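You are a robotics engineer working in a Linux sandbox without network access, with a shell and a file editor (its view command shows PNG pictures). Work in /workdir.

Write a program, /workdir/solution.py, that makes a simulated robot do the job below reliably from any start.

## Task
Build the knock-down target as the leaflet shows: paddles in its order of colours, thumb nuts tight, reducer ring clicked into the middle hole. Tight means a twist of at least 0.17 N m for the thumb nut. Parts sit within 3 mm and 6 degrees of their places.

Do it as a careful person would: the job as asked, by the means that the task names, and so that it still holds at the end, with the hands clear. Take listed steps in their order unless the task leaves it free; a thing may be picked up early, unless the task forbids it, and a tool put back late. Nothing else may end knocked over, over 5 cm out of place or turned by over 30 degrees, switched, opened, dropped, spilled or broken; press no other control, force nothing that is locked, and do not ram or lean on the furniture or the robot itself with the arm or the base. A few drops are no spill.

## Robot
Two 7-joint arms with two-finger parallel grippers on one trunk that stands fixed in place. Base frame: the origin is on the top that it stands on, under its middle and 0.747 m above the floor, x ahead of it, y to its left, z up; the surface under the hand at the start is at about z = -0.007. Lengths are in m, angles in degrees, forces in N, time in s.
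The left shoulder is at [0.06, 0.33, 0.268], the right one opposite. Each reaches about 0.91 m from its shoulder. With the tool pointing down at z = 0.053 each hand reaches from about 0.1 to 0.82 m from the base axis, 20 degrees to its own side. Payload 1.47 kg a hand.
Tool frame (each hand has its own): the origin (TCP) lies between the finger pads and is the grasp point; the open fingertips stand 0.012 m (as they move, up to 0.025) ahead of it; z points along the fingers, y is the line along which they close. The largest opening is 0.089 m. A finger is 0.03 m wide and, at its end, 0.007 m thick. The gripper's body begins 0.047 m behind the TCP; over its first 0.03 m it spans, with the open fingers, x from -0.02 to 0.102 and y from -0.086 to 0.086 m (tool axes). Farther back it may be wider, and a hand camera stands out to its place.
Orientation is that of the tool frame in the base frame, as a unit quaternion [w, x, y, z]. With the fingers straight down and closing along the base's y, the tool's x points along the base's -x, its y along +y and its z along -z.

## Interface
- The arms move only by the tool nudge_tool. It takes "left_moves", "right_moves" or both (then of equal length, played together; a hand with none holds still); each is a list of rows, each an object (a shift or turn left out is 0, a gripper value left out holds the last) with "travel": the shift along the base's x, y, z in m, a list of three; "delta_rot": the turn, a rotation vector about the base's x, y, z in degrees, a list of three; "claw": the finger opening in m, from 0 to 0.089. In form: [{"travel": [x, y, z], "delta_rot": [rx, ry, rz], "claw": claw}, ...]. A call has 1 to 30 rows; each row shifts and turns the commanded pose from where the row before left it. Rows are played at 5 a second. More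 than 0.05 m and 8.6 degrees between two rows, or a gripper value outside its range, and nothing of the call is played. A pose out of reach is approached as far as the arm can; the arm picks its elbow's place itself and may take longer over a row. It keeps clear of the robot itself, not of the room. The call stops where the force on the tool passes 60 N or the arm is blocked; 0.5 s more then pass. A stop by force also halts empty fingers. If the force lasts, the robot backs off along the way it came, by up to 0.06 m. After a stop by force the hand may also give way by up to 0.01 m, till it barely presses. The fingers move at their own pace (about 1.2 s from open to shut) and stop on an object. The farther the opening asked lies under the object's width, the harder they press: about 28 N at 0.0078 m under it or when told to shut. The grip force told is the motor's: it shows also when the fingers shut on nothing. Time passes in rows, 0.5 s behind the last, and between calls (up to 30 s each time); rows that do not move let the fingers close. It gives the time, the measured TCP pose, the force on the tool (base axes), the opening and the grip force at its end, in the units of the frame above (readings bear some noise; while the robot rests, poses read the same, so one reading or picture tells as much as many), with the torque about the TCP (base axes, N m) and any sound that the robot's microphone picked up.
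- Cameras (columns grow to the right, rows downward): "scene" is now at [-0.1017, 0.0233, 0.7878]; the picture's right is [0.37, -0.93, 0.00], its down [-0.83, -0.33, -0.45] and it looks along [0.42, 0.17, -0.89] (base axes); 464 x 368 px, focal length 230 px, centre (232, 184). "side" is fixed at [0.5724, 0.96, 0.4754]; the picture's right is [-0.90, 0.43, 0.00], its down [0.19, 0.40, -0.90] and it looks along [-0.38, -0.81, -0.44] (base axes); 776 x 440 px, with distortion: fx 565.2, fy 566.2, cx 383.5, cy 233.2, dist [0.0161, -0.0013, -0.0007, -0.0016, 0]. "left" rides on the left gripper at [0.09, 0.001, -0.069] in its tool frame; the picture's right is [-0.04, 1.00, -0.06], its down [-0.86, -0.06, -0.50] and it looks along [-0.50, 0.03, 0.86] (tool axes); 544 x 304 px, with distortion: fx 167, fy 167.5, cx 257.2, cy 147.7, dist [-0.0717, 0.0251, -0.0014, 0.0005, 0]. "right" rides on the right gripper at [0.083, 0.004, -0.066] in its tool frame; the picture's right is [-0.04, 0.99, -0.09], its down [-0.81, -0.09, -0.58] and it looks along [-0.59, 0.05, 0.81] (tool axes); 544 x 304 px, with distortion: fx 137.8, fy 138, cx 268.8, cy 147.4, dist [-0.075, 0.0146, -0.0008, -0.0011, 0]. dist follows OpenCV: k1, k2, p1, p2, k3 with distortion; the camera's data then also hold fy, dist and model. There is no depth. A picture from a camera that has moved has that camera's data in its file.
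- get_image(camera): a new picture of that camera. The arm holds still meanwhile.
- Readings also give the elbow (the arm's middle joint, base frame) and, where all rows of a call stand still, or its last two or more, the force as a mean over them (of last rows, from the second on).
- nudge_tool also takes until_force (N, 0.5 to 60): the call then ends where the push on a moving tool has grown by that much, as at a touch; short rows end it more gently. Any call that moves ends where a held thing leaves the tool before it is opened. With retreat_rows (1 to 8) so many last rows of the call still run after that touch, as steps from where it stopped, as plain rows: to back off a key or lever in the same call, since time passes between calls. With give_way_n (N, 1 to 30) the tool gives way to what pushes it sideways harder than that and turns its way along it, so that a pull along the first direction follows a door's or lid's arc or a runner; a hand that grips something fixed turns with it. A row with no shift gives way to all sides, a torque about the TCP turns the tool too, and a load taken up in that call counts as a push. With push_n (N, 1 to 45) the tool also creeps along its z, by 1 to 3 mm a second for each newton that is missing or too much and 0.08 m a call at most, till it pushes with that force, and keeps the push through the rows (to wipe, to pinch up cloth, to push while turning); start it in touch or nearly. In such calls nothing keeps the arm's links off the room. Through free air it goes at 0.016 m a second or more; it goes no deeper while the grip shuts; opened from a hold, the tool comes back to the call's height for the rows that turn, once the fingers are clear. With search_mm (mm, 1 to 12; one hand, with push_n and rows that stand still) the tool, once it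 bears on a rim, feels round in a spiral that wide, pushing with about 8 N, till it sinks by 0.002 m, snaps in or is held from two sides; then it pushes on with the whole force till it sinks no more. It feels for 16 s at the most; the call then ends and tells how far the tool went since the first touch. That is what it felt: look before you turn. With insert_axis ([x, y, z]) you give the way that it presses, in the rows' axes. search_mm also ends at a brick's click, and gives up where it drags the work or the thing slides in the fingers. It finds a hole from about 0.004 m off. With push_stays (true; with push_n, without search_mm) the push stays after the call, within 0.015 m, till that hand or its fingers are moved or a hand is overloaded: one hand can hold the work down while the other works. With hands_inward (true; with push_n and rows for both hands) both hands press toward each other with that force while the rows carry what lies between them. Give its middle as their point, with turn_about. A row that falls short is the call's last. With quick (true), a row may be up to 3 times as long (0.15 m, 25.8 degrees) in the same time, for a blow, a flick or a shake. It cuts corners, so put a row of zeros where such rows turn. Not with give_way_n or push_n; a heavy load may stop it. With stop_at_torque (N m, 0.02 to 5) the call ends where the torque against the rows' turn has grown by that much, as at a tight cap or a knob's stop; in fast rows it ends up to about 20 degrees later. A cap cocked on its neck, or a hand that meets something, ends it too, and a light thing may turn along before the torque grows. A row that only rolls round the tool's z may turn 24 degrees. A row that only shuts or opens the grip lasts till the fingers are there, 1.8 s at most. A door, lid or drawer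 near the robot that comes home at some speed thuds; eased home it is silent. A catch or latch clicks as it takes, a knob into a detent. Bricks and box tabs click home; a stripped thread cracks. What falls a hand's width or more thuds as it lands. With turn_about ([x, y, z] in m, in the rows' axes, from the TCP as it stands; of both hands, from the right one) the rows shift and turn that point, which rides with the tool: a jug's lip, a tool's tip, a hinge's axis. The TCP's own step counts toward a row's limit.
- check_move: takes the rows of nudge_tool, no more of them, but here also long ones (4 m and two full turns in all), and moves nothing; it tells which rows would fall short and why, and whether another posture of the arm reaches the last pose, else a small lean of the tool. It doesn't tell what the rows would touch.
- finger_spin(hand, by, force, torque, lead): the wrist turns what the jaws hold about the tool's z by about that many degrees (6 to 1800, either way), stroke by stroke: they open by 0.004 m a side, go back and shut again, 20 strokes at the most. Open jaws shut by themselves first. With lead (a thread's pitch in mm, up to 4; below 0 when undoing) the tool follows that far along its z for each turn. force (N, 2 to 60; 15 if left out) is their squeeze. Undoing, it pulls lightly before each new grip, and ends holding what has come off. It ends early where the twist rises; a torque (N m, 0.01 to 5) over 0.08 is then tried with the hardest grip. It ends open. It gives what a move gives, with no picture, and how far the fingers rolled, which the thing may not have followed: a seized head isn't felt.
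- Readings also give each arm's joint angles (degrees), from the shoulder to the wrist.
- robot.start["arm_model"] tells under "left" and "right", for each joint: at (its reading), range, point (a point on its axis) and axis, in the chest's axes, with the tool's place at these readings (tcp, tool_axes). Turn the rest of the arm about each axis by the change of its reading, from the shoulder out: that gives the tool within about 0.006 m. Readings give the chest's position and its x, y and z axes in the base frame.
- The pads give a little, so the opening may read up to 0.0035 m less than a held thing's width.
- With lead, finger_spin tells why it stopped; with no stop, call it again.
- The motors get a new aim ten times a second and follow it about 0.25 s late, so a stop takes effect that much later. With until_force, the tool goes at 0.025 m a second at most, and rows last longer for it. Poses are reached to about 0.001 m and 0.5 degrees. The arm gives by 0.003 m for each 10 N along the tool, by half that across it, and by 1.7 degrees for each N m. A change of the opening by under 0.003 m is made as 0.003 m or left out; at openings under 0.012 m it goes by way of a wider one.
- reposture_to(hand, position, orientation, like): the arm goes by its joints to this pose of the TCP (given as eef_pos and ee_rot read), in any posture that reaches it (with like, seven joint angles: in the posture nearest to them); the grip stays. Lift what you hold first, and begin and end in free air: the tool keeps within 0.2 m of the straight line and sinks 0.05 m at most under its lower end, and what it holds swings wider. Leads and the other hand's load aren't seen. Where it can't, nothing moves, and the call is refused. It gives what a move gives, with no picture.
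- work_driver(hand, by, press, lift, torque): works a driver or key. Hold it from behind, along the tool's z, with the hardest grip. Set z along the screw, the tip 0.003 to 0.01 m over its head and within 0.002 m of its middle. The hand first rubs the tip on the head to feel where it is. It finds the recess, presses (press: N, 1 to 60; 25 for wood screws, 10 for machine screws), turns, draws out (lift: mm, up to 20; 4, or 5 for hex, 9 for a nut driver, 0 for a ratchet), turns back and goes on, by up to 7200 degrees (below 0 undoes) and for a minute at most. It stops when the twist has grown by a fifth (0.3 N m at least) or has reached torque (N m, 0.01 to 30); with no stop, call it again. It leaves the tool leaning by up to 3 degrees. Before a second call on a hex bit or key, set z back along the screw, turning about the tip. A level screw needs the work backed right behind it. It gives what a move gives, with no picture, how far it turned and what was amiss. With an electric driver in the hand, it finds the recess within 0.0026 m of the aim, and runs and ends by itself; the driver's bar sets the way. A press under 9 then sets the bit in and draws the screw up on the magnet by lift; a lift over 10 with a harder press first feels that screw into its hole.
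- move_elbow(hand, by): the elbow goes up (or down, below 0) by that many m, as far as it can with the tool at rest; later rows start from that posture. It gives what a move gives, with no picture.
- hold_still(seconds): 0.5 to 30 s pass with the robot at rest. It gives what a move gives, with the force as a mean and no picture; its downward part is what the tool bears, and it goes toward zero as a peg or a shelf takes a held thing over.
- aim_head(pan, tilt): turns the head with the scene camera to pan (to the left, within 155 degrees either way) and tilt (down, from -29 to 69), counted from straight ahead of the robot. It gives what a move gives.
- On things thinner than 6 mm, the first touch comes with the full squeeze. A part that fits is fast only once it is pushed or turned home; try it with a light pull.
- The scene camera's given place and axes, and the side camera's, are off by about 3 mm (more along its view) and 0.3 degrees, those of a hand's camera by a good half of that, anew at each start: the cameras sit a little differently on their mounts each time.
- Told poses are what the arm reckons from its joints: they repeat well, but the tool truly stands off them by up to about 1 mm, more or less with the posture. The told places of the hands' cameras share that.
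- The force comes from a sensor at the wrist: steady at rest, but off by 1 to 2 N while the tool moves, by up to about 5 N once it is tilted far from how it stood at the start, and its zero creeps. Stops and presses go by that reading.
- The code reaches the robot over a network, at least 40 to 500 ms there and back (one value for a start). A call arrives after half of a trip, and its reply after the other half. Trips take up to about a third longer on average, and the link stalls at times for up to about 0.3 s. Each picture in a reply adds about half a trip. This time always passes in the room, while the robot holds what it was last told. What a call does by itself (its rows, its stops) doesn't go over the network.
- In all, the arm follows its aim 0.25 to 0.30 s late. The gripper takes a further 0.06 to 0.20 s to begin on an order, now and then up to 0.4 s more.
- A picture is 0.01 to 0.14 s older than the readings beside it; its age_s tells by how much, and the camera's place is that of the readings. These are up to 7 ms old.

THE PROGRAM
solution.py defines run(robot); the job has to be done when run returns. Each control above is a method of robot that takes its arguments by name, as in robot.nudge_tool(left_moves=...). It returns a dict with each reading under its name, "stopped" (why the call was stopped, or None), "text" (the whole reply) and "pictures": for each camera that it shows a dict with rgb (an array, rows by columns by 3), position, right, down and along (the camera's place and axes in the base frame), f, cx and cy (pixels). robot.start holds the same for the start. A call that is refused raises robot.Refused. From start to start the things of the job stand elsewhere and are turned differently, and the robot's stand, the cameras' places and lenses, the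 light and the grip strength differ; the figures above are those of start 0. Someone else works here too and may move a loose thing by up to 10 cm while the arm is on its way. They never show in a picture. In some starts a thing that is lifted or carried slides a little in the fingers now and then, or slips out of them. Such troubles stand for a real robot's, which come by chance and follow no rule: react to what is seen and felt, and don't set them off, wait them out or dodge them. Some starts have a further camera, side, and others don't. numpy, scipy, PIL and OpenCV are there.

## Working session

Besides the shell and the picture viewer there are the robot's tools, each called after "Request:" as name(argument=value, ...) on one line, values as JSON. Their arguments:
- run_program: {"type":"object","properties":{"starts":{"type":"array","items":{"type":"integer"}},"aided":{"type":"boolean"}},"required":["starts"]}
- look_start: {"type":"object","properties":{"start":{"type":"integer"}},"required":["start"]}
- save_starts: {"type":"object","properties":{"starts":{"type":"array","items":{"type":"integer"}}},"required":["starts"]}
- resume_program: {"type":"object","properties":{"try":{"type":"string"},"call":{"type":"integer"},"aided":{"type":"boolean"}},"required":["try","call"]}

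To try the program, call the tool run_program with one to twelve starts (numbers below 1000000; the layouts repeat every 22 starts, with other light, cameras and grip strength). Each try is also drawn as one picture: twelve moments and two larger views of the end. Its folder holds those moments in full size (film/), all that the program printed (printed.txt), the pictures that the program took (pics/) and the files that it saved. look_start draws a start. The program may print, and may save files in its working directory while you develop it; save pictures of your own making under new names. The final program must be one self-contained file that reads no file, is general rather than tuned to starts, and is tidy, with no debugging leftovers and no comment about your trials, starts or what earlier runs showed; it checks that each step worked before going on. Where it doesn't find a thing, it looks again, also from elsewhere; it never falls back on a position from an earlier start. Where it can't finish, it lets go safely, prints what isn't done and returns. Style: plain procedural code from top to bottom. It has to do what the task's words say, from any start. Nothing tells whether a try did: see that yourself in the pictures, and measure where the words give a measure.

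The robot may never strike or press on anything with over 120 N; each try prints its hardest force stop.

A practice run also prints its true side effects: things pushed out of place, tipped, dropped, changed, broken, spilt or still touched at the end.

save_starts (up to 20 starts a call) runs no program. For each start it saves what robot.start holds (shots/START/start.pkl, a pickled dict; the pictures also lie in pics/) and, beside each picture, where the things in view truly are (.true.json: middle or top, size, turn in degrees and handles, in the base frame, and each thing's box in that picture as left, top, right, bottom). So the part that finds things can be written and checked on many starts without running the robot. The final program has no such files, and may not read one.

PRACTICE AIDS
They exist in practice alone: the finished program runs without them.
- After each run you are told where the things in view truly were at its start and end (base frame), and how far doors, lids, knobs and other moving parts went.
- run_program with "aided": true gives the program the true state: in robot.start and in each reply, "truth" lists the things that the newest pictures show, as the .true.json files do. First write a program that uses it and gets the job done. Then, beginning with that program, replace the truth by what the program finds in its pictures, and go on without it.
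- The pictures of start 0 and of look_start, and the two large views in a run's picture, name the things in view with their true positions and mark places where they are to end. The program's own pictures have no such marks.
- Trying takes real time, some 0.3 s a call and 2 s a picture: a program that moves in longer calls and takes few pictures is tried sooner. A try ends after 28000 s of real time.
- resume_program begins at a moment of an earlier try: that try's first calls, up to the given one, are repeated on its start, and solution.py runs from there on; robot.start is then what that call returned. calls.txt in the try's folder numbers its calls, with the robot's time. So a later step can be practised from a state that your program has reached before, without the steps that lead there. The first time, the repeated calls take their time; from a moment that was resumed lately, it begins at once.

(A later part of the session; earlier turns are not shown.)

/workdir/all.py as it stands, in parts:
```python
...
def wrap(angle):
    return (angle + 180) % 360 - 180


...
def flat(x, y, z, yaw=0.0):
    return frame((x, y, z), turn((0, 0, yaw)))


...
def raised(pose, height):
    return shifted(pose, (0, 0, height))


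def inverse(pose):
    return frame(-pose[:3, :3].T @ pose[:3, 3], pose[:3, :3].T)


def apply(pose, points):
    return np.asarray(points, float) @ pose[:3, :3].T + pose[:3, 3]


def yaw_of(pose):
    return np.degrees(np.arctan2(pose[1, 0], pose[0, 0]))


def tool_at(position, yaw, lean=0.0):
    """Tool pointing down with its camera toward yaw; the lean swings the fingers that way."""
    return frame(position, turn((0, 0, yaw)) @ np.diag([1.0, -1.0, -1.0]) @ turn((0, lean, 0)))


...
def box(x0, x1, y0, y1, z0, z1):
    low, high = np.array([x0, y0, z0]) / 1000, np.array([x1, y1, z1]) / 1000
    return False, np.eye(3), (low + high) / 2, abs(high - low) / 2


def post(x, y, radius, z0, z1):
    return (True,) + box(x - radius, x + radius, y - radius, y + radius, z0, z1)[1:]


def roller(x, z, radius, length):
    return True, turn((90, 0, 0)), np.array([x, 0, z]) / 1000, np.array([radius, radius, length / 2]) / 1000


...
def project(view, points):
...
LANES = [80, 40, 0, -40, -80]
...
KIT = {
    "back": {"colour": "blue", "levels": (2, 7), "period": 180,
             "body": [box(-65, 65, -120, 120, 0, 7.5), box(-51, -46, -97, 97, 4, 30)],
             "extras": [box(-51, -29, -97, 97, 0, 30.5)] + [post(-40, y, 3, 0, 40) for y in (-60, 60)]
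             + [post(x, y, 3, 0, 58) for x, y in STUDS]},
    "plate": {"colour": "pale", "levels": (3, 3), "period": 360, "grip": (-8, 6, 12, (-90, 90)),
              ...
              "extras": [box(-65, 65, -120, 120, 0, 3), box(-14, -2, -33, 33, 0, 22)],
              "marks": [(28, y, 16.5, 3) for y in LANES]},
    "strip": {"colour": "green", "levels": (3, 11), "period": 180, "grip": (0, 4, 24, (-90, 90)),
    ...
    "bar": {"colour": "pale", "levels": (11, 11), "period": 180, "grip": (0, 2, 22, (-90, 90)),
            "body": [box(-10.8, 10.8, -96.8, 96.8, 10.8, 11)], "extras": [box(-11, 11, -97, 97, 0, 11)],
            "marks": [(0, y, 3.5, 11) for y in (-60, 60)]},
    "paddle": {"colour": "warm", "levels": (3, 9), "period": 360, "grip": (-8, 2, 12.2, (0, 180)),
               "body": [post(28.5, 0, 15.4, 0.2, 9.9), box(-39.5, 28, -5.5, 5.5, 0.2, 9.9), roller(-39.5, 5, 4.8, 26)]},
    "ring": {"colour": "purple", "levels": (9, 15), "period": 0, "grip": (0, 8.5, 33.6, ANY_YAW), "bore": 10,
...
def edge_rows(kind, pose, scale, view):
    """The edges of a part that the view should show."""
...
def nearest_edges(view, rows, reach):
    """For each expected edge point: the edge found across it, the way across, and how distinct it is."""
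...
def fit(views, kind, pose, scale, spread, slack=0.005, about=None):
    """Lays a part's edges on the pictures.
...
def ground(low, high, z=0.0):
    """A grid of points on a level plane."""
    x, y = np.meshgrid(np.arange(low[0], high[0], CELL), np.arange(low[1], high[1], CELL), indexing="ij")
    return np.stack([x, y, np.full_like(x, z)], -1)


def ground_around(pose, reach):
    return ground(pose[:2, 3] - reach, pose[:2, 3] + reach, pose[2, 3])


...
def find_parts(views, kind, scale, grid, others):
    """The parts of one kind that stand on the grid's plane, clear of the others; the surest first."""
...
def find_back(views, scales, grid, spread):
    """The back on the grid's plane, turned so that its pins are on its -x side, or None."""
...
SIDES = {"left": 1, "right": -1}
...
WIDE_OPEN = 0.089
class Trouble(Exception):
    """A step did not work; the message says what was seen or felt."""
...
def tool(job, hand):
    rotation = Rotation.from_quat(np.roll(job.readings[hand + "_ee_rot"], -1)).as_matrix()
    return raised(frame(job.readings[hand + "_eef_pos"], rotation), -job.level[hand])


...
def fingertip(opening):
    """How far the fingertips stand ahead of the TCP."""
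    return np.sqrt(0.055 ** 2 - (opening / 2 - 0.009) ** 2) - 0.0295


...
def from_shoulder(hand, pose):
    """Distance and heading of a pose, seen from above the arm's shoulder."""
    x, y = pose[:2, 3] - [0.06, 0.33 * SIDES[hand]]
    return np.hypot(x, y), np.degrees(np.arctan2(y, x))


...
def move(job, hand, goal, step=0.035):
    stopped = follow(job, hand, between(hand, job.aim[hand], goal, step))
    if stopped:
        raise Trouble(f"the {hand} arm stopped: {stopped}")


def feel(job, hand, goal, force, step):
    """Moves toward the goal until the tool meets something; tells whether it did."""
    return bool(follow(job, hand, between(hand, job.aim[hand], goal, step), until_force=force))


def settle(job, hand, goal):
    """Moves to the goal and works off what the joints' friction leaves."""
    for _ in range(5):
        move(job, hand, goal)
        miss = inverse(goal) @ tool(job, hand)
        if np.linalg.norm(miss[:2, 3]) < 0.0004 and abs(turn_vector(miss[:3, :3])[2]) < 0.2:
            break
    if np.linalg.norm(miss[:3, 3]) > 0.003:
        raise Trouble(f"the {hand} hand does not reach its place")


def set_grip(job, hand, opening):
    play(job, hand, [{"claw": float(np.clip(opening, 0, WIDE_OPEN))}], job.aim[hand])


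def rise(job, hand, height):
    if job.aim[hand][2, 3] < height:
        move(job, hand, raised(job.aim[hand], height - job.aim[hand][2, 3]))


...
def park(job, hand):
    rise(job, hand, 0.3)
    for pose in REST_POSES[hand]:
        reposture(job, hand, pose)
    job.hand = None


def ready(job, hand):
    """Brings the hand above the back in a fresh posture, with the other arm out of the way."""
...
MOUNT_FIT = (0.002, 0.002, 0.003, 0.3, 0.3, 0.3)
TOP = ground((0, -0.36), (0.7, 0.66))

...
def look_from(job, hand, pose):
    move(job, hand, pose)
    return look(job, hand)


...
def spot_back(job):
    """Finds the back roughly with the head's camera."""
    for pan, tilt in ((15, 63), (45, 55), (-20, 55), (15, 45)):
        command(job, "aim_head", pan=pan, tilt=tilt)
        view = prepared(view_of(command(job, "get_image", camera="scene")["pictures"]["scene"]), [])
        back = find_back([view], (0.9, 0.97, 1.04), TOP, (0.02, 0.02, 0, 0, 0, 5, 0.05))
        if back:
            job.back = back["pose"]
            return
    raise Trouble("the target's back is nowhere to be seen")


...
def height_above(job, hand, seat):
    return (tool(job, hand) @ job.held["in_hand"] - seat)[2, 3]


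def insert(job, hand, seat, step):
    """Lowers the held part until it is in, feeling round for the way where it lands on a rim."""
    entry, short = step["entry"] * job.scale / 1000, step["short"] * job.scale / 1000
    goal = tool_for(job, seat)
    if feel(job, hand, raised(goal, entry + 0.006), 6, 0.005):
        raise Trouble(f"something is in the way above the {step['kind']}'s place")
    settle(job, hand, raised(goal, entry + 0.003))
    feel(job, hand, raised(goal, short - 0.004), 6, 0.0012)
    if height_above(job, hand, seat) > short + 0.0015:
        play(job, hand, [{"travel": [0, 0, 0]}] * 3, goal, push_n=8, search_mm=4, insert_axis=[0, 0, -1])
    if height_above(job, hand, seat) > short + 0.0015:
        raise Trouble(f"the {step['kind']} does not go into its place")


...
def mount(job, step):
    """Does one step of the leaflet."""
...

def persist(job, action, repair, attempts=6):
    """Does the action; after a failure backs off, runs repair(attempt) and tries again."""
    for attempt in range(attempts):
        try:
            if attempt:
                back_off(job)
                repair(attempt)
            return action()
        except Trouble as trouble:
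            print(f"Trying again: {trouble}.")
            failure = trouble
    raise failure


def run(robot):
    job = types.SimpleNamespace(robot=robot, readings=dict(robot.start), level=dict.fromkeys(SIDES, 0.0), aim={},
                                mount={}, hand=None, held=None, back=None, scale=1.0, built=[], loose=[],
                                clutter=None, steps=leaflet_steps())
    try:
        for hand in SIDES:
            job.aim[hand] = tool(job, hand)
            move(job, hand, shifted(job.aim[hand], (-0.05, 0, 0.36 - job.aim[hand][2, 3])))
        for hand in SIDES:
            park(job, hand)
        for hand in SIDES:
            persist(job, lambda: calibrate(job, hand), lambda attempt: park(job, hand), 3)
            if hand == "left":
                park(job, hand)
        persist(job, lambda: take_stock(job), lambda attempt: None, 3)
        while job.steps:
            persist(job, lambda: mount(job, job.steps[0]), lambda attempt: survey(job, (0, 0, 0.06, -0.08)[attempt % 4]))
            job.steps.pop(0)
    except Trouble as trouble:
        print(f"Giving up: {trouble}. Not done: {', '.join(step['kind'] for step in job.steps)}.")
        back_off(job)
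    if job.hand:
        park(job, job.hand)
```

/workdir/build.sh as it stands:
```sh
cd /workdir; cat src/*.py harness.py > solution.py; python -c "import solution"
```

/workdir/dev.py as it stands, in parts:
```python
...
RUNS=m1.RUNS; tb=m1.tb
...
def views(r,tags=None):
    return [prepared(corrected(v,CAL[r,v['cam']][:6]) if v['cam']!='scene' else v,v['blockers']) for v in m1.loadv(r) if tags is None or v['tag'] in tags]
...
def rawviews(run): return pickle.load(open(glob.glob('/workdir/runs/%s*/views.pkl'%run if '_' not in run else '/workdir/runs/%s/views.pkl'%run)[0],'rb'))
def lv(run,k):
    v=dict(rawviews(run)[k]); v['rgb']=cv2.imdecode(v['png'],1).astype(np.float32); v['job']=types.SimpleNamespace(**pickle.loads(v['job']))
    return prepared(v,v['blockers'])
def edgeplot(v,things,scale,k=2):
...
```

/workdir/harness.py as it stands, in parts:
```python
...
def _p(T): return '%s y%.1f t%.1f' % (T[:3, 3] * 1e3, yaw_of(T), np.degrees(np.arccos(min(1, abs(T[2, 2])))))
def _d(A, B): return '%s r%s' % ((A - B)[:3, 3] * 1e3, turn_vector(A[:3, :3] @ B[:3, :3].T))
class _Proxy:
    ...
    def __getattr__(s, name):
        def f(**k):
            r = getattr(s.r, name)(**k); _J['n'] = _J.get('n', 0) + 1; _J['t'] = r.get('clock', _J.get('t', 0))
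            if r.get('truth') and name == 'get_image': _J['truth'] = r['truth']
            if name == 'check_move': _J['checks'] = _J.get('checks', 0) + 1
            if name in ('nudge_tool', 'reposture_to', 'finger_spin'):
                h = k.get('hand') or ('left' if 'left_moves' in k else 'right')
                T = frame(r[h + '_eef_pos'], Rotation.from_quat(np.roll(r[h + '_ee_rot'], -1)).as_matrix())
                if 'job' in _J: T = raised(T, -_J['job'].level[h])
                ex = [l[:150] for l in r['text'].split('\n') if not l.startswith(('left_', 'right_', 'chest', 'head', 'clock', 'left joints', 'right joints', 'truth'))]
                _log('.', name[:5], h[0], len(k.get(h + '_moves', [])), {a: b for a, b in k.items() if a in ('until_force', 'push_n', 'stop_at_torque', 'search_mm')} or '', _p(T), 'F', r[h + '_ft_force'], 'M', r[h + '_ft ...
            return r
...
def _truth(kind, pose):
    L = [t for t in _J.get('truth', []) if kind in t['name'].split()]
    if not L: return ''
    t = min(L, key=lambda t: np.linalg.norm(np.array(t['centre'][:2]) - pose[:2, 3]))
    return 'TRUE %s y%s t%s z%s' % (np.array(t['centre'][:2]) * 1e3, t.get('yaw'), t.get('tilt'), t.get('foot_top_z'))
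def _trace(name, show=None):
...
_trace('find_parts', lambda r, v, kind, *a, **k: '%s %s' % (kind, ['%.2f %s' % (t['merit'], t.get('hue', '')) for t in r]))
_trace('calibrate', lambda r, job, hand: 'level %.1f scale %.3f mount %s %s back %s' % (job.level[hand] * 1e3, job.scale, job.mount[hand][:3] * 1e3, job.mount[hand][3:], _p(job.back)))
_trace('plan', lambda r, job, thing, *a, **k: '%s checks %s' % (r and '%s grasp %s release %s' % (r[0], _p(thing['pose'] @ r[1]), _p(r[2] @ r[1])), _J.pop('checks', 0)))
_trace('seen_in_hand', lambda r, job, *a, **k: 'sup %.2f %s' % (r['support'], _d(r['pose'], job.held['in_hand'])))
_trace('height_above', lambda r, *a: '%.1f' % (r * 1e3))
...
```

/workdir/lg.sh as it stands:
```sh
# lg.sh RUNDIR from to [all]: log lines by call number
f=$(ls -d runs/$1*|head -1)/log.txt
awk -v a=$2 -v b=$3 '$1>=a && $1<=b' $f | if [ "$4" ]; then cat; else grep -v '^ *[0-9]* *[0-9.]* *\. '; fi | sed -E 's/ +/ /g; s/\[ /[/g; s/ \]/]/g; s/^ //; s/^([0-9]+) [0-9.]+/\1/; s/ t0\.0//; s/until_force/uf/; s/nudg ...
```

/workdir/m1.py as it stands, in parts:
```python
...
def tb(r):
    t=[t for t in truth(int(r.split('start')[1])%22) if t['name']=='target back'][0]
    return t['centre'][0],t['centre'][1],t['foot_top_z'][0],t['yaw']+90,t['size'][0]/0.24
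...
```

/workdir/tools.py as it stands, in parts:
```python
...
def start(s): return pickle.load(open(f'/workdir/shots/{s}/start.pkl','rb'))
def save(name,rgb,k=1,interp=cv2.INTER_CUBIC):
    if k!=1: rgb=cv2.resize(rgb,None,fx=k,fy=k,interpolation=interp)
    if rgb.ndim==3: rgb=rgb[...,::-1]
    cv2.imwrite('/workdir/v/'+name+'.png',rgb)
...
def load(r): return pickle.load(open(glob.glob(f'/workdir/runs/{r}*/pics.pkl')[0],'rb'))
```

View /workdir/v/a.png

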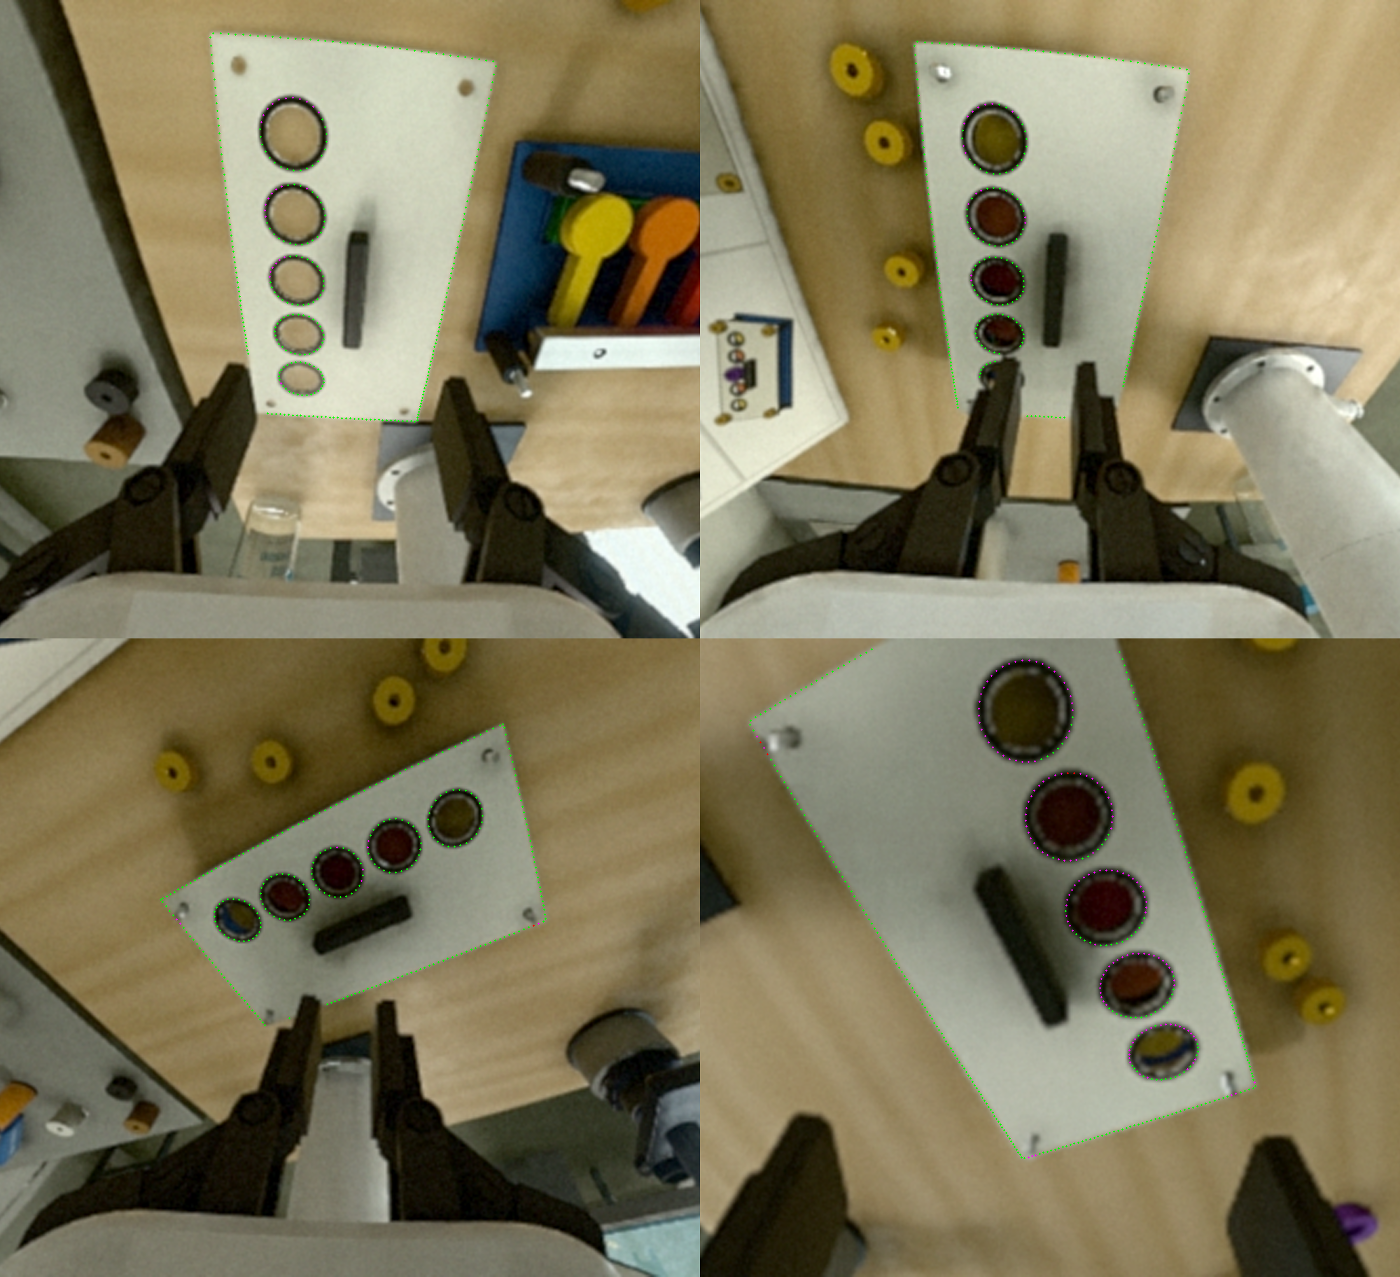

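```bash
cd /workdir && cat > t4.py <<'E'
from dev import *
R=rawviews('018'); ims=[]
for k,v in enumerate(R):
    if 345<v['n']<397 and v['n'] not in (374,):
        v=lv('018',k); j=v['job']; T=v['tool']
        t=min([t for t in v['truth'] if 'paddle' in t['name']],key=lambda t:np.hypot(*(t['centre'][:2]-T[:2,3])))
        p=flat(*t['centre'][:2],t['foot_top_z'][0]+.0057,t['yaw']+90)
        f=fit([v],'paddle',p,j.scale,(.01,.01,0,0,0,3)); print(k,v['n'],f['support'],(f['pose']-p)[:3,3]*1e3,t['tilt'])
        c=(project(v,f['pose'][:3,3])*4).astype(int); c=np.clip(c,(230,400),(544*4-230,304*4-400))
        ims.append(edgeplot(v,[f],j.scale,4)[c[1]-400:c[1]+400,c[0]-230:c[0]+230])
save('a',mosaic(ims,4),.75)
E
python t4.py
```

```text
55 348 0.7603305785123967 [0.03 0.3  0.  ] 0
56 354 0.7183098591549296 [0.2  0.71 0.  ] 0
57 358 0.8309859154929577 [-1.46  0.11  0.  ] 0
58 366 0.7863247863247863 [ 0.36 -0.36  0.  ] 0
60 379 0.792 [ 0.11 -0.13  0.  ] 0
61 385 0.7659574468085106 [ 0.95 -1.14  0.  ] 0
62 389 0.8068181818181818 [ 0.89 -0.31  0.  ] 0
63 396 0.768595041322314 [-0.74 -0.31  0.  ] 0
```

View /workdir/v/a.png

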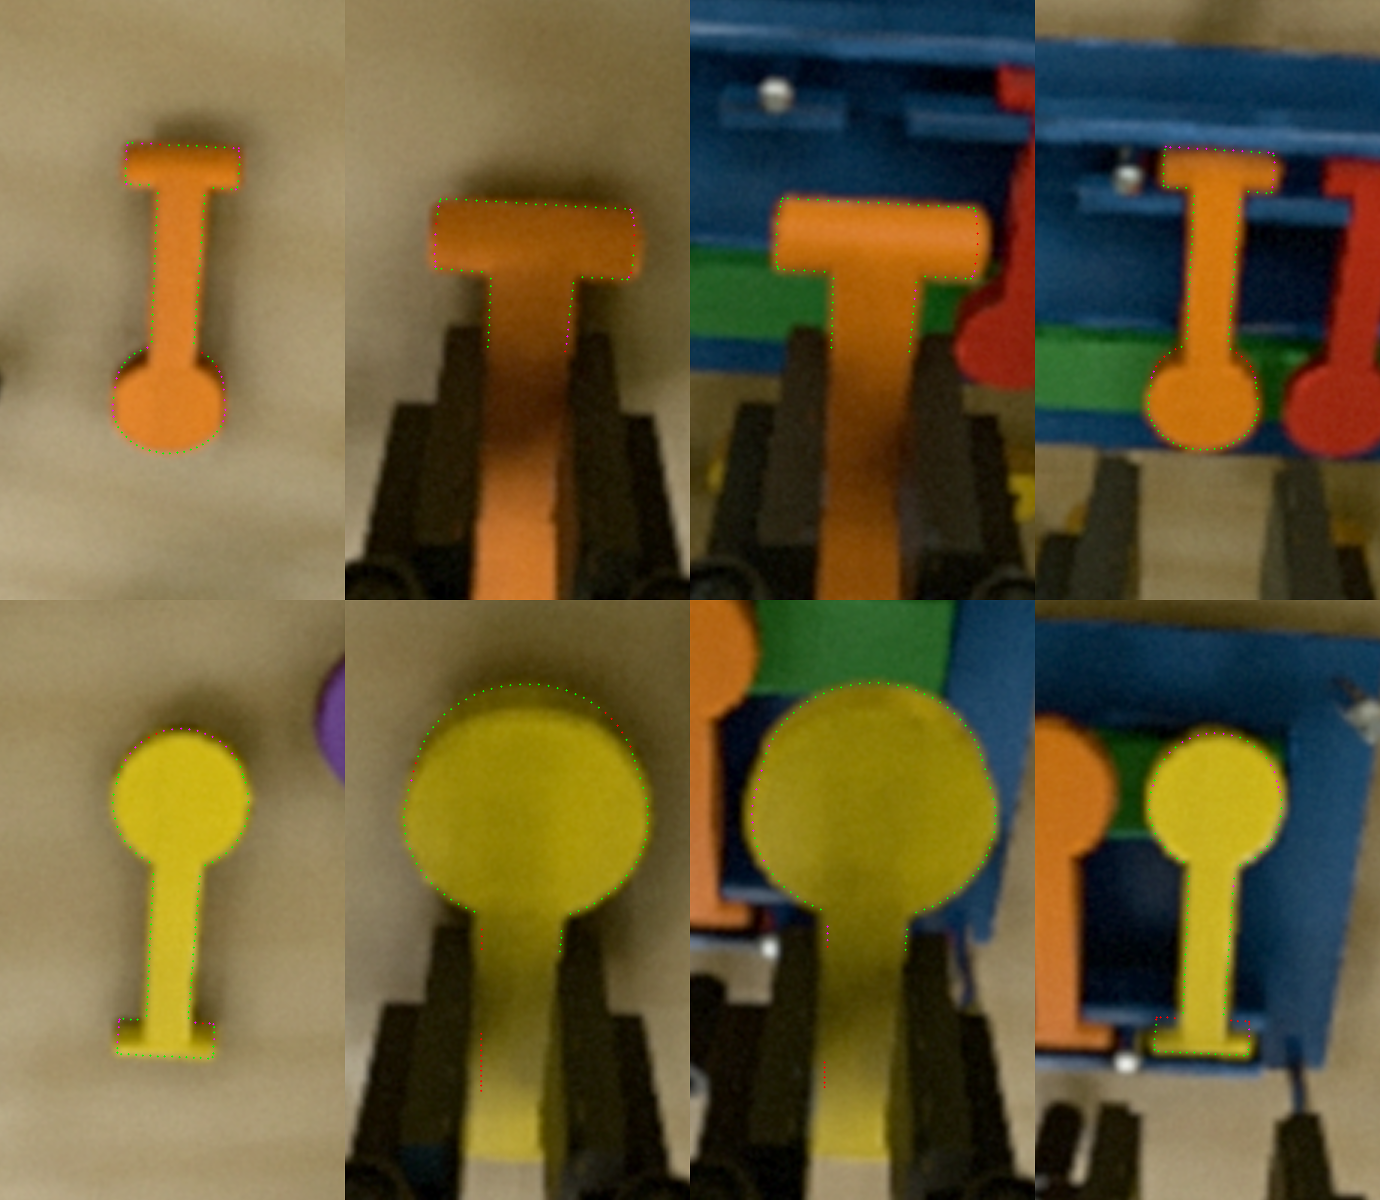

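```bash
cd /workdir && cat > t5.py <<'E'
from dev import *
import collections,sys
NEW={'paddle':dict(body=[post(28.5, 0, 15.8, 0.2, 9.8), box(-39.5, 28, -5.9, 5.9, 0.2, 9.8), roller(-39.5, 5, 4.9, 27.6)]),
'plate':dict(marks=[(28, y, 17.2, 3) for y in LANES]),
'bar':dict(body=[box(-11, 11, -97, 97, 10.8, 11)]),
'nut':dict(body=[post(0,0,12,.3,15.8)]),
}
OLD={k:dict(v) for k,v in KIT.items()}
out=collections.defaultdict(list)
for r in RUNS:
    t=tb(r); V=views(r,['survey']); g=ground((0,-.35),(.66,.6),t[2]); found=[]
    try: found=pickle.load(open(r+'/found.pkl','rb'))
    except FileNotFoundError:
        for kind in KIT: found+=find_parts(V,kind,t[4],g,found)
        pickle.dump(found,open(r+'/found.pkl','wb'))
    for v in views(r,['close','plate']):
        for th in found:
            if np.linalg.norm(th['pose'][:3,3]-v['eye'])>(.3 if th['kind']=='plate' else .23): continue
            for nm in ('old','new'):
                k=th['kind']; KIT[k]=OLD[k]|(NEW.get(k,{}) if nm=='new' else {})
                f=fit([v],k,th['pose'],t[4],(.01,.01,0,0,0,3))
                rows=edge_rows(k,f['pose'],t[4],v)
                if len(rows)<15: continue
                e,a,d=nearest_edges(v,rows,2); m=((e-project(v,rows[:,0]))*a).sum(1)*np.linalg.norm(th['pose'][:3,3]-v['eye'])/v['lens'][0,0]*1e3
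                out[k,nm].append((f['support'],np.median(m)))
for k in sorted(out): a=np.array(out[k]); print(k,len(a),'sup',np.percentile(a[:,0],[5,25,50]),'out mm',np.percentile(a[:,1],[10,50,90]))
E
python t5.py
```

```text
('back', 'new') 28 sup [0.91 0.94 0.96] out mm [-0.17 -0.03  0.11]
('back', 'old') 28 sup [0.91 0.94 0.96] out mm [-0.17 -0.03  0.11]
('bar', 'new') 3 sup [0.97 0.97 0.97] out mm [-0.04  0.03  0.07]
('bar', 'old') 3 sup [0.97 0.97 0.99] out mm [0.08 0.17 0.17]
('nut', 'new') 36 sup [0.53 0.58 0.65] out mm [-0.69 -0.35 -0.13]
('nut', 'old') 36 sup [0.54 0.73 0.82] out mm [-0.38 -0.12  0.17]
('paddle', 'new') 94 sup [0.56 0.65 0.78] out mm [-0.55 -0.23 -0.05]
('paddle', 'old') 93 sup [0.61 0.71 0.81] out mm [-0.35  0.01  0.28]
('plate', 'new') 22 sup [0.81 0.92 0.97] out mm [-0.45 -0.25 -0.1 ]
('plate', 'old') 22 sup [0.75 0.8  0.85] out mm [-0.79 -0.41 -0.27]
('ring', 'new') 13 sup [0.74 0.81 0.88] out mm [-0.01  0.07  0.29]
('ring', 'old') 13 sup [0.74 0.81 0.88] out mm [-0.01  0.07  0.29]
('spacer', 'new') 49 sup [0.65 0.73 1.  ] out mm [-0.12 -0.    0.08]
('spacer', 'old') 49 sup [0.65 0.73 1.  ] out mm [-0.12 -0.    0.08]
```

```bash
cd /workdir && python - <<'E'
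import re
def sub(f,a,b):
    s=open(f).read(); assert s.count(a)==1,(f,a,s.count(a)); open(f,'w').write(s.replace(a,b))
def subfn(f,name,b):
    s=open(f).read(); m=re.search(r'^def %s\(.*?(?=^\n\n\S|\Z)'%name,s,re.S|re.M); assert m,name
    open(f,'w').write(s[:m.start()]+b.strip('\n')+'\n'+s[m.end():])
open('ed.py','w').write('''import re,glob
def sub(a,b):
    F=[f for f in glob.glob('/workdir/src/*.py')+['/workdir/harness.py'] if a in open(f).read()]; assert len(F)==1,(a,F)
    s=open(F[0]).read(); assert s.count(a)==1,(a,s.count(a)); open(F[0],'w').write(s.replace(a,b))
def subfn(name,b):
    for f in glob.glob('/workdir/src/*.py'):
        s=open(f).read(); m=re.search(r'^def %s\\(.*?(?=^\\n\\n\\S|\\Z)'%name,s,re.S|re.M)
        if m:
            open(f,'w').write(s[:m.start()]+b.strip('\\n')+'\\n'+s[m.end():] if b else s[:m.start()-2]+s[m.end():]); return
    assert 0,name
''')
E
python - <<'E'
import sys; sys.path.insert(0,'/workdir')
from ed import *
sub("post(28.5, 0, 15.4, 0.2, 9.9), box(-39.5, 28, -5.5, 5.5, 0.2, 9.9), roller(-39.5, 5, 4.8, 26)","post(28.5, 0, 15.6, 0.2, 9.9), box(-39.5, 28, -5.7, 5.7, 0.2, 9.9), roller(-39.5, 5, 4.8, 27)")
sub("(28, y, 16.5, 3)","(28, y, 17.2, 3)")
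sub("box(-10.8, 10.8, -96.8, 96.8, 10.8, 11)","box(-11, 11, -97, 97, 10.8, 11)")
subfn('calibrate','''
def measure_back(job, hand):
    """Pictures the bare back from several sides and feels its height; gives the pictures and what they show."""
    job.level[hand], job.mount[hand] = 0.0, np.zeros(6)
    if job.hand:
        park(job, job.hand)
    spot_back(job)
    ready(job, hand)
    set_grip(job, hand, WIDE_OPEN)
    heading = from_shoulder(hand, job.back)[1]
    views = [look_from(job, hand, tool_at(job.back[:3, 3] + (0, aside, height), heading + roll))
             for aside, height, roll in ((0, 0.2, 0), (0, 0.14, -90), (0, 0.14, 90), (0.08, 0.14, 0), (-0.1, 0.14, 0), (0, 0.1, 0))]
    back = find_back(views, SCALES, ground_around(job.back, 0.25), (0.02, 0.02, 0.01, 0, 0, 5, 0.05) + MOUNT_FIT)
    if not back or back["support"] < 0.72:
        raise Trouble("the pictures of the back do not agree")
    yaw = min((yaw_of(back["pose"]) + side for side in (-90, 90)), key=lambda yaw: abs(wrap(yaw - heading)))
    touch = tool_at(apply(back["pose"], (-0.008, 0, 0.008 * back["scale"] + fingertip(0))), yaw)
    move(job, hand, raised(touch, 0.06))
    set_grip(job, hand, 0)
    if feel(job, hand, raised(touch, 0.01), 8, 0.005) or not feel(job, hand, raised(touch, -0.015), 5, 0.001):
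        raise Trouble("the back is not felt where it is seen")
    job.level[hand] = tool(job, hand)[2, 3] - fingertip(0) - 0.008 * back["scale"]
    job.aim[hand] = tool(job, hand)
    rise(job, hand, 0.17)
    return views, back


def calibrate(job):
    """Measures the kit's scale, the top's level and how the hands' cameras sit on their mounts."""
    measured = {hand: persist(job, functools.partial(measure_back, job, hand)) for hand in SIDES}
    job.scale = np.average([back["scale"] for _, back in measured.values()],
                           weights=[views[0]["lens"][0, 0] ** 2 for views, _ in measured.values()])
    for hand, (views, back) in measured.items():
        back = fit(views, "back", back["pose"], job.scale, (0.02, 0.02, 0.01, 0, 0, 5, 0) + MOUNT_FIT, 0.008)
        height = back["pose"][2, 3]
        job.mount[hand] = back["mount"] + np.r_[views[0]["axes"][2] * (job.level[hand] - height), 0, 0, 0]
        job.back = raised(back["pose"], -height)
''')
sub("TOP = ground(","SCALES = (0.9, 0.97, 1.04)\nTOP = ground(")
sub("find_back([view], (0.9, 0.97, 1.04), TOP","find_back([view], SCALES, TOP")
sub('''        for hand in SIDES:
            persist(job, lambda: calibrate(job, hand), lambda attempt: park(job, hand), 3)
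            if hand == "left":
                park(job, hand)
''','''        calibrate(job)
''')
sub("def persist(job, action, repair, attempts=6):","def persist(job, action, repair=lambda attempt: None, attempts=6):")
sub('''    if height_above(job, hand, seat) > short + 0.0015:
        raise''','''    if height_above(job, hand, seat) > short + 0.0045:
        raise''')
sub('''    for _ in range(5):
        move(job, hand, goal)
        miss = inverse(goal) @ tool(job, hand)
        if np.linalg.norm(miss[:2, 3]) < 0.0004''','''    for _ in range(3):
        move(job, hand, goal)
        miss = inverse(goal) @ tool(job, hand)
        if np.linalg.norm(miss[:2, 3]) < 0.0005''')
sub("""_trace('calibrate', lambda r, job, hand: 'level %.1f scale %.3f mount %s %s back %s' % (job.level[hand] * 1e3, job.scale, job.mount[hand][:3] * 1e3, job.mount[hand][3:], _p(job.back)))""",
"""_trace('measure_back', lambda r, job, hand: 'f %d level %.1f scale %.4f sup %.2f %s' % (r[0][0]['lens'][0,0], job.level[hand] * 1e3, r[1]['scale'], r[1]['support'], [t['size'][0]/.24 for t in _J.get('truth',[]) if 'back' in t['name']]))
_trace('calibrate', lambda r, job: [(m[:3]*1e3, m[3:]) for m in job.mount.values()])""")
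sub("if r.get('truth') and name == 'get_image': _J['truth']","if r.get('truth'): _J['truth']")
sub("r[h + '_grip_force'], *ex)","r[h + '_grip_force'], _truth(_J['job'].held['kind'], T) if 'job' in _J and _J['job'].held else '', *ex)")
sub("ex = [l[:150] for","ex = [l[:300].replace('the force on the tool changed by as much as was asked','TOUCH').split('; the commanded pose')[0] for")
sub("""'sup %.2f %s' % (r['support'], _d(r['pose'], job.held['in_hand'])))""","""'sup %.2f %s exp %s %s' % (r['support'], _d(r['pose'], job.held['in_hand']), _p(tool(job, a[0]) @ job.held['in_hand']), _truth(r['kind'], tool(job, a[0]))))""")
E
sh build.sh
```

```text
(no output)
```

Request:
run_program(starts=[0,2,5,7], aided=true)

```text
start 0: the program ran to its end; ended at 1610 s after 1113 calls; force stops 0; side effects: none; picture: runs/019_start0/film.png
truly, at the start (base frame, m): target back middle [0.304, 0.203, 0.021], turned -91.0 degrees; buffer strip middle [0.464, 0.172, -0.001], turned -95.0 degrees; yellow paddle middle [0.35, -0.071, -0.002], turned -92.0 degrees; orange paddle middle [0.228, -0.131, -0.002], turned 106.0 degrees; red paddle middle [0.237, -0.05, -0.002], turned 106.0 degrees; orange paddle middle [0.122, 0.063, -0.002], turned -54.0 degrees; yellow paddle middle [0.344, 0.004, -0.002], turned -104.0 degrees; keeper bar middle [0.481, -0.101, -0.002], turned -76.0 degrees; spacer middle [0.181, 0.293, 0.01], turned -158.0 degrees; spacer middle [0.183, 0.239, 0.01], turned 149.0 degrees; spacer middle [0.181, 0.101, 0.01], turned 175.0 degrees; spacer middle [0.113, 0.124, 0.01], turned -178.0 degrees; face plate middle [0.313, 0.426, 0.003], turned 3.0 degrees; thumb nut middle [0.4, 0.291, 0.001], turned 153.0 degrees; thumb nut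 middle [0.404, 0.213, 0.001], turned -141.0 degrees; thumb nut middle [0.403, 0.116, 0.001], turned 154.0 degrees
truly, at the end (base frame, m): target back middle [0.287, 0.217, 0.021], turned -85.0 degrees; buffer strip middle [0.313, 0.219, 0.006], turned -85.0 degrees; yellow paddle middle [0.293, 0.141, 0.017], turned -85.0 degrees; orange paddle middle [0.29, 0.179, 0.017], turned -85.0 degrees; red paddle middle [0.287, 0.217, 0.017], turned -85.0 degrees; orange paddle middle [0.283, 0.256, 0.017], turned -86.0 degrees; yellow paddle middle [0.28, 0.294, 0.017], turned -87.0 degrees; keeper bar middle [0.249, 0.214, 0.028], turned -85.0 degrees; spacer middle [0.228, 0.318, 0.018], turned 115.0 degrees; spacer middle [0.329, 0.326, 0.018], turned 31.0 degrees; spacer middle [0.347, 0.118, 0.018], turned -164.0 degrees; spacer middle [0.244, 0.109, 0.018], turned -40.0 degrees; face plate middle [0.287, 0.217, 0.046], turned -85.0 degrees; thumb nut middle [0.279, 0.261, 0.045], turned 28.0 degrees; thumb nut middle [0.404, 0.213, 0.001], turned -141.0 degrees; thumb nut middle [0.244, 0.109, 0.045], turned 72.0 degrees
Trying again: the left arm stopped: stopped in row 1 (left hand): the arm was blocked (upper arm on something outside); the commanded pose is now the measured one.
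Trying again: the back is no longer where it was.
Trying again: the back is no longer where it was.
Trying again: the back is no longer where it was.
Trying again: the back is no longer where it was.
Trying again: the back is no longer where it was.
Giving up: the back is no longer where it was. Not done: nut, nut, ring.
calls 1113 clock 1610.2 real 1955 cpu 46

start 2: the program ran to its end; ended at 1530 s after 1019 calls; force stops 1, the hardest at 60 N; side effects: none; picture: runs/019_start2/film.png
truly, at the start (base frame, m): target back middle [0.328, 0.169, 0.025], turned -87.0 degrees; buffer strip middle [0.487, 0.183, 0.001], turned -86.0 degrees; yellow paddle middle [0.28, -0.162, 0.0], turned 101.0 degrees; orange paddle middle [0.276, -0.055, 0.0], turned 88.0 degrees; red paddle middle [0.405, -0.003, 0.0], turned -96.0 degrees; orange paddle middle [0.182, 0.01, 0.0], turned -111.0 degrees; yellow paddle middle [0.424, -0.067, 0.0], turned -75.0 degrees; keeper bar middle [0.508, -0.046, 0.0], turned -80.0 degrees; spacer middle [0.166, 0.161, 0.014], turned -161.0 degrees; spacer middle [0.176, 0.253, 0.014], turned -139.0 degrees; spacer middle [0.233, 0.111, 0.014], turned 154.0 degrees; spacer middle [0.17, 0.071, 0.014], turned 169.0 degrees; face plate middle [0.264, 0.413, 0.006], turned 14.0 degrees; thumb nut middle [0.434, 0.243, 0.003], turned -161.0 degrees; thumb nut middle [0.434, 0.187, 0.003], turned -158.0 degrees; thumb nut middle [0.447, 0.143, 0.003], turned -163.0 degrees
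truly, at the end (base frame, m): target back middle [0.327, 0.169, 0.025], turned -87.0 degrees; buffer strip middle [0.356, 0.17, 0.009], turned -87.0 degrees; yellow paddle middle [0.331, 0.084, 0.021], turned -87.0 degrees; orange paddle middle [0.328, 0.126, 0.021], turned -87.0 degrees; red paddle middle [0.326, 0.169, 0.021], turned -87.0 degrees; orange paddle middle [0.324, 0.211, 0.021], turned -87.0 degrees; yellow paddle middle [0.322, 0.254, 0.021], turned -87.0 degrees; keeper bar middle [0.284, 0.166, 0.033], turned -87.0 degrees; spacer middle [0.377, 0.287, 0.022], turned 138.0 degrees; spacer middle [0.264, 0.28, 0.022], turned -179.0 degrees; spacer middle [0.39, 0.057, 0.022], turned 162.0 degrees; spacer middle [0.276, 0.051, 0.022], turned -67.0 degrees; face plate middle [0.327, 0.168, 0.053], turned -87.0 degrees; thumb nut middle [0.317, 0.282, 0.052], turned -21.0 degrees; thumb nut middle [0.48, 0.236, 0.003], turned -158.0 degrees; thumb nut middle [0.276, 0.051, 0.052], turned 143.0 degrees
Trying again: the nut does not get tight.
Trying again: the back is no longer where it was.
Trying again: the back is no longer where it was.
Trying again: the back is no longer where it was.
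Trying again: the back is no longer where it was.
Trying again: the back is no longer where it was.
Giving up: the back is no longer where it was. Not done: nut, nut, ring.
calls 1019 clock 1530.3 real 1398 cpu 42

start 5: the program ran to its end; ended at 1684 s after 1264 calls; force stops 0; side effects: none; picture: runs/019_start5/film.png
truly, at the start (base frame, m): target back middle [0.296, 0.241, 0.024], turned -76.0 degrees; buffer strip middle [0.478, 0.175, 0.001], turned -78.0 degrees; yellow paddle middle [0.245, -0.061, 0.0], turned -83.0 degrees; orange paddle middle [0.257, -0.16, 0.0], turned 144.0 degrees; red paddle middle [0.136, 0.083, 0.0], turned -47.0 degrees; orange paddle middle [0.396, 0.065, 0.0], turned 114.0 degrees; yellow paddle middle [0.28, 0.044, 0.0], turned -94.0 degrees; keeper bar middle [0.533, -0.044, 0.001], turned -72.0 degrees; spacer middle [0.146, 0.165, 0.013], turned -156.0 degrees; spacer middle [0.174, 0.291, 0.013], turned -152.0 degrees; spacer middle [0.145, 0.253, 0.013], turned -171.0 degrees; spacer middle [0.167, 0.142, 0.013], turned -135.0 degrees; face plate middle [0.323, 0.451, 0.006], turned 9.0 degrees; thumb nut middle [0.406, 0.324, 0.003], turned 170.0 degrees; thumb nut middle [0.414, -0.094, 0.003], turned 175.0 degrees; thumb nut middle [0.41, 0.207, 0.003], turned -157.0 degrees
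truly, at the end (base frame, m): target back middle [0.295, 0.239, 0.024], turned -76.0 degrees; buffer strip middle [0.323, 0.246, 0.009], turned -76.0 degrees; yellow paddle middle [0.315, 0.164, 0.02], turned -76.0 degrees; orange paddle middle [0.305, 0.201, 0.02], turned -76.0 degrees; red paddle middle [0.296, 0.239, 0.02], turned -76.0 degrees; orange paddle middle [0.285, 0.277, 0.02], turned -74.0 degrees; yellow paddle middle [0.276, 0.315, 0.02], turned -76.0 degrees; keeper bar middle [0.258, 0.23, 0.031], turned -76.0 degrees; spacer middle [0.271, 0.125, 0.021], turned -156.0 degrees; spacer middle [0.22, 0.329, 0.021], turned 150.0 degrees; spacer middle [0.319, 0.354, 0.021], turned 76.0 degrees; spacer middle [0.372, 0.15, 0.021], turned -119.0 degrees; face plate middle [0.296, 0.239, 0.049], turned -76.0 degrees; thumb nut middle [0.271, 0.124, 0.048], turned -103.0 degrees; thumb nut middle [0.414, -0.094, 0.003], turned 175.0 degrees; thumb nut middle [0.342, 0.169, 0.04], turned -144.0 degrees
Trying again: the fingers do not get down beside the paddle.
Trying again: the nut slipped out of the fingers.
Trying again: the back is no longer where it was.
Trying again: the back is no longer where it was.
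Trying again: no hand can bring the nut to its place.
Trying again: the back is no longer where it was.
Trying again: the back is no longer where it was.
Trying again: the back is no longer where it was.
Giving up: the back is no longer where it was. Not done: nut, nut, ring.
calls 1264 clock 1683.6 real 1417 cpu 54

start 7: the program ran to its end; ended at 1069 s after 1797 calls; force stops 0; side effects: none; picture: runs/019_start7/film.png
truly, at the start (base frame, m): target back middle [0.312, 0.23, 0.021], turned -82.0 degrees; buffer strip middle [0.475, 0.229, 0.0], turned -82.0 degrees; yellow paddle middle [0.286, -0.058, -0.001], turned -69.0 degrees; orange paddle middle [0.28, -0.117, -0.001], turned -81.0 degrees; red paddle middle [0.32, 0.083, -0.001], turned -79.0 degrees; orange paddle middle [0.296, 0.014, -0.001], turned -66.0 degrees; yellow paddle middle [0.41, -0.023, -0.001], turned -75.0 degrees; keeper bar middle [0.495, -0.031, 0.0], turned -90.0 degrees; spacer middle [0.189, 0.296, 0.011], turned 171.0 degrees; spacer middle [0.157, 0.179, 0.011], turned -180.0 degrees; spacer middle [0.164, 0.248, 0.011], turned -155.0 degrees; spacer middle [0.222, 0.076, 0.011], turned -168.0 degrees; face plate middle [0.262, 0.469, 0.005], turned 8.0 degrees; thumb nut middle [0.413, 0.339, 0.002], turned -150.0 degrees; thumb nut middle [0.426, 0.296, 0.002], turned 176.0 degrees; thumb nut middle [0.434, 0.19, 0.002], turned -160.0 degrees
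truly, at the end (base frame, m): target back middle [0.311, 0.23, 0.021], turned -83.0 degrees; buffer strip middle [0.337, 0.234, 0.007], turned -83.0 degrees; yellow paddle middle [0.32, 0.156, 0.018], turned -83.0 degrees; orange paddle middle [0.315, 0.194, 0.018], turned -83.0 degrees; red paddle middle [0.311, 0.23, 0.018], turned -83.0 degrees; orange paddle middle [0.306, 0.267, 0.018], turned -83.0 degrees; yellow paddle middle [0.301, 0.304, 0.018], turned -83.0 degrees; keeper bar middle [0.275, 0.225, 0.028], turned -83.0 degrees; spacer middle [0.189, 0.296, 0.011], turned 171.0 degrees; spacer middle [0.276, 0.124, 0.018], turned -175.0 degrees; spacer middle [0.164, 0.248, 0.011], turned -155.0 degrees; spacer middle [0.372, 0.137, 0.018], turned -149.0 degrees; face plate middle [0.262, 0.469, 0.005], turned 8.0 degrees; thumb nut middle [0.413, 0.339, 0.002], turned -150.0 degrees; thumb nut middle [0.426, 0.296, 0.002], turned 176.0 degrees; thumb nut middle [0.434, 0.19, 0.002], turned -160.0 degrees
Trying again: no hand can bring the spacer to its place.
Trying again: no hand can bring the spacer to its place.
Trying again: no hand can bring the spacer to its place.
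Trying again: no hand can bring the spacer to its place.
Trying again: no hand can bring the spacer to its place.
Trying again: no hand can bring the spacer to its place.
Giving up: no hand can bring the spacer to its place. Not done: spacer, spacer, plate, nut, nut, nut, nut, ring.
calls 1797 clock 1069.2 real 945 cpu 64
```

```bash
cd /workdir
for s in 0 2 5 7; do echo == $s; sh lg.sh 019_start$s 0 2000 | grep -E "measure_back|= calib|!!!" | cut -c1-130| head -6; done; sh lg.sh 019_start0 0 2000 | grep -E "mount nut|= plan" | tail -12 | head -6
```

```text
== 0
35 = measure_back f 167 level -7.6 scale 0.9680 sup 0.93 [0.9666666666666668]
68 = measure_back f 137 level -7.6 scale 0.9660 sup 0.95 [0.9666666666666668]
68 = calibrate [(array([-1.9, -0.8, 0.5]), array([-0.2, 0.5, -0.1])), (array([0.5, 1.8, 0.9]), array([-0.2, -0.1, 0.1]))]
969 !!! screw_down the left arm stopped: stopped in row 1 (left hand): the arm was blocked (upper arm on something outside); the c
1002 !!! mount the back is no longer where it was
1029 !!! mount the back is no longer where it was
== 2
35 = measure_back f 172 level -5.5 scale 1.0584 sup 0.89 [1.0625]
68 = measure_back f 184 level -6.2 scale 1.0640 sup 0.89 [1.0625]
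68 = calibrate [(array([0.7, 0.7, 4.]), array([0.1, -0. , -0.2])), (array([0.6, 0.2, 0.1]), array([-0. , -0.2, 0.1]))]
834 !!! screw_down the nut does not get tight
871 !!! mount the back is no longer where it was
907 !!! mount the back is no longer where it was
== 5
35 = measure_back f 145 level -4.7 scale 0.9759 sup 0.89 [0.9750000000000001]
68 = measure_back f 126 level -5.0 scale 0.9770 sup 0.92 [0.9750000000000001]
68 = calibrate [(array([1.4, -0.1, 2.3]), array([-0.1, 0.2, 0.])), (array([0.9, -0. , -1.3]), array([-0. , -0.1, 0.]))]
140 !!! pick the fingers do not get down beside the paddle
766 !!! carry the nut slipped out of the fingers
905 !!! mount the back is no longer where it was
== 7
35 = measure_back f 173 level -5.8 scale 0.9268 sup 0.89 [0.9291666666666667]
68 = measure_back f 172 level -6.3 scale 0.9268 sup 0.91 [0.9291666666666667]
68 = calibrate [(array([-0.5, 0.9, 2.]), array([-0.2, 0.2, -0.1])), (array([1. , 0.8, -0.7]), array([-0.1, -0.3, 0.1]))]
598 !!! mount no hand can bring the spacer to its place
837 !!! mount no hand can bring the spacer to its place
1076 !!! mount no hand can bring the spacer to its place
711 > mount nut (-53, 108, 47)
717 = plan left grasp [400.3 291. 29.3] y0.0 release [255.6 304.5 74.8] y-60.8 t0.0 checks 5
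995 > mount nut (-53, 108, 47)
1000 = plan right grasp [404.2 213.4 29.3] y0.0 release [256.8 303.7 74.8] y-30.8 t0.0 checks 5
1022 > mount nut (-53, 108, 47)
1027 = plan right grasp [403.9 213.5 29.3] y0.0 release [256.8 303.7 74.8] y-0.8 t0.0 checks 3
```

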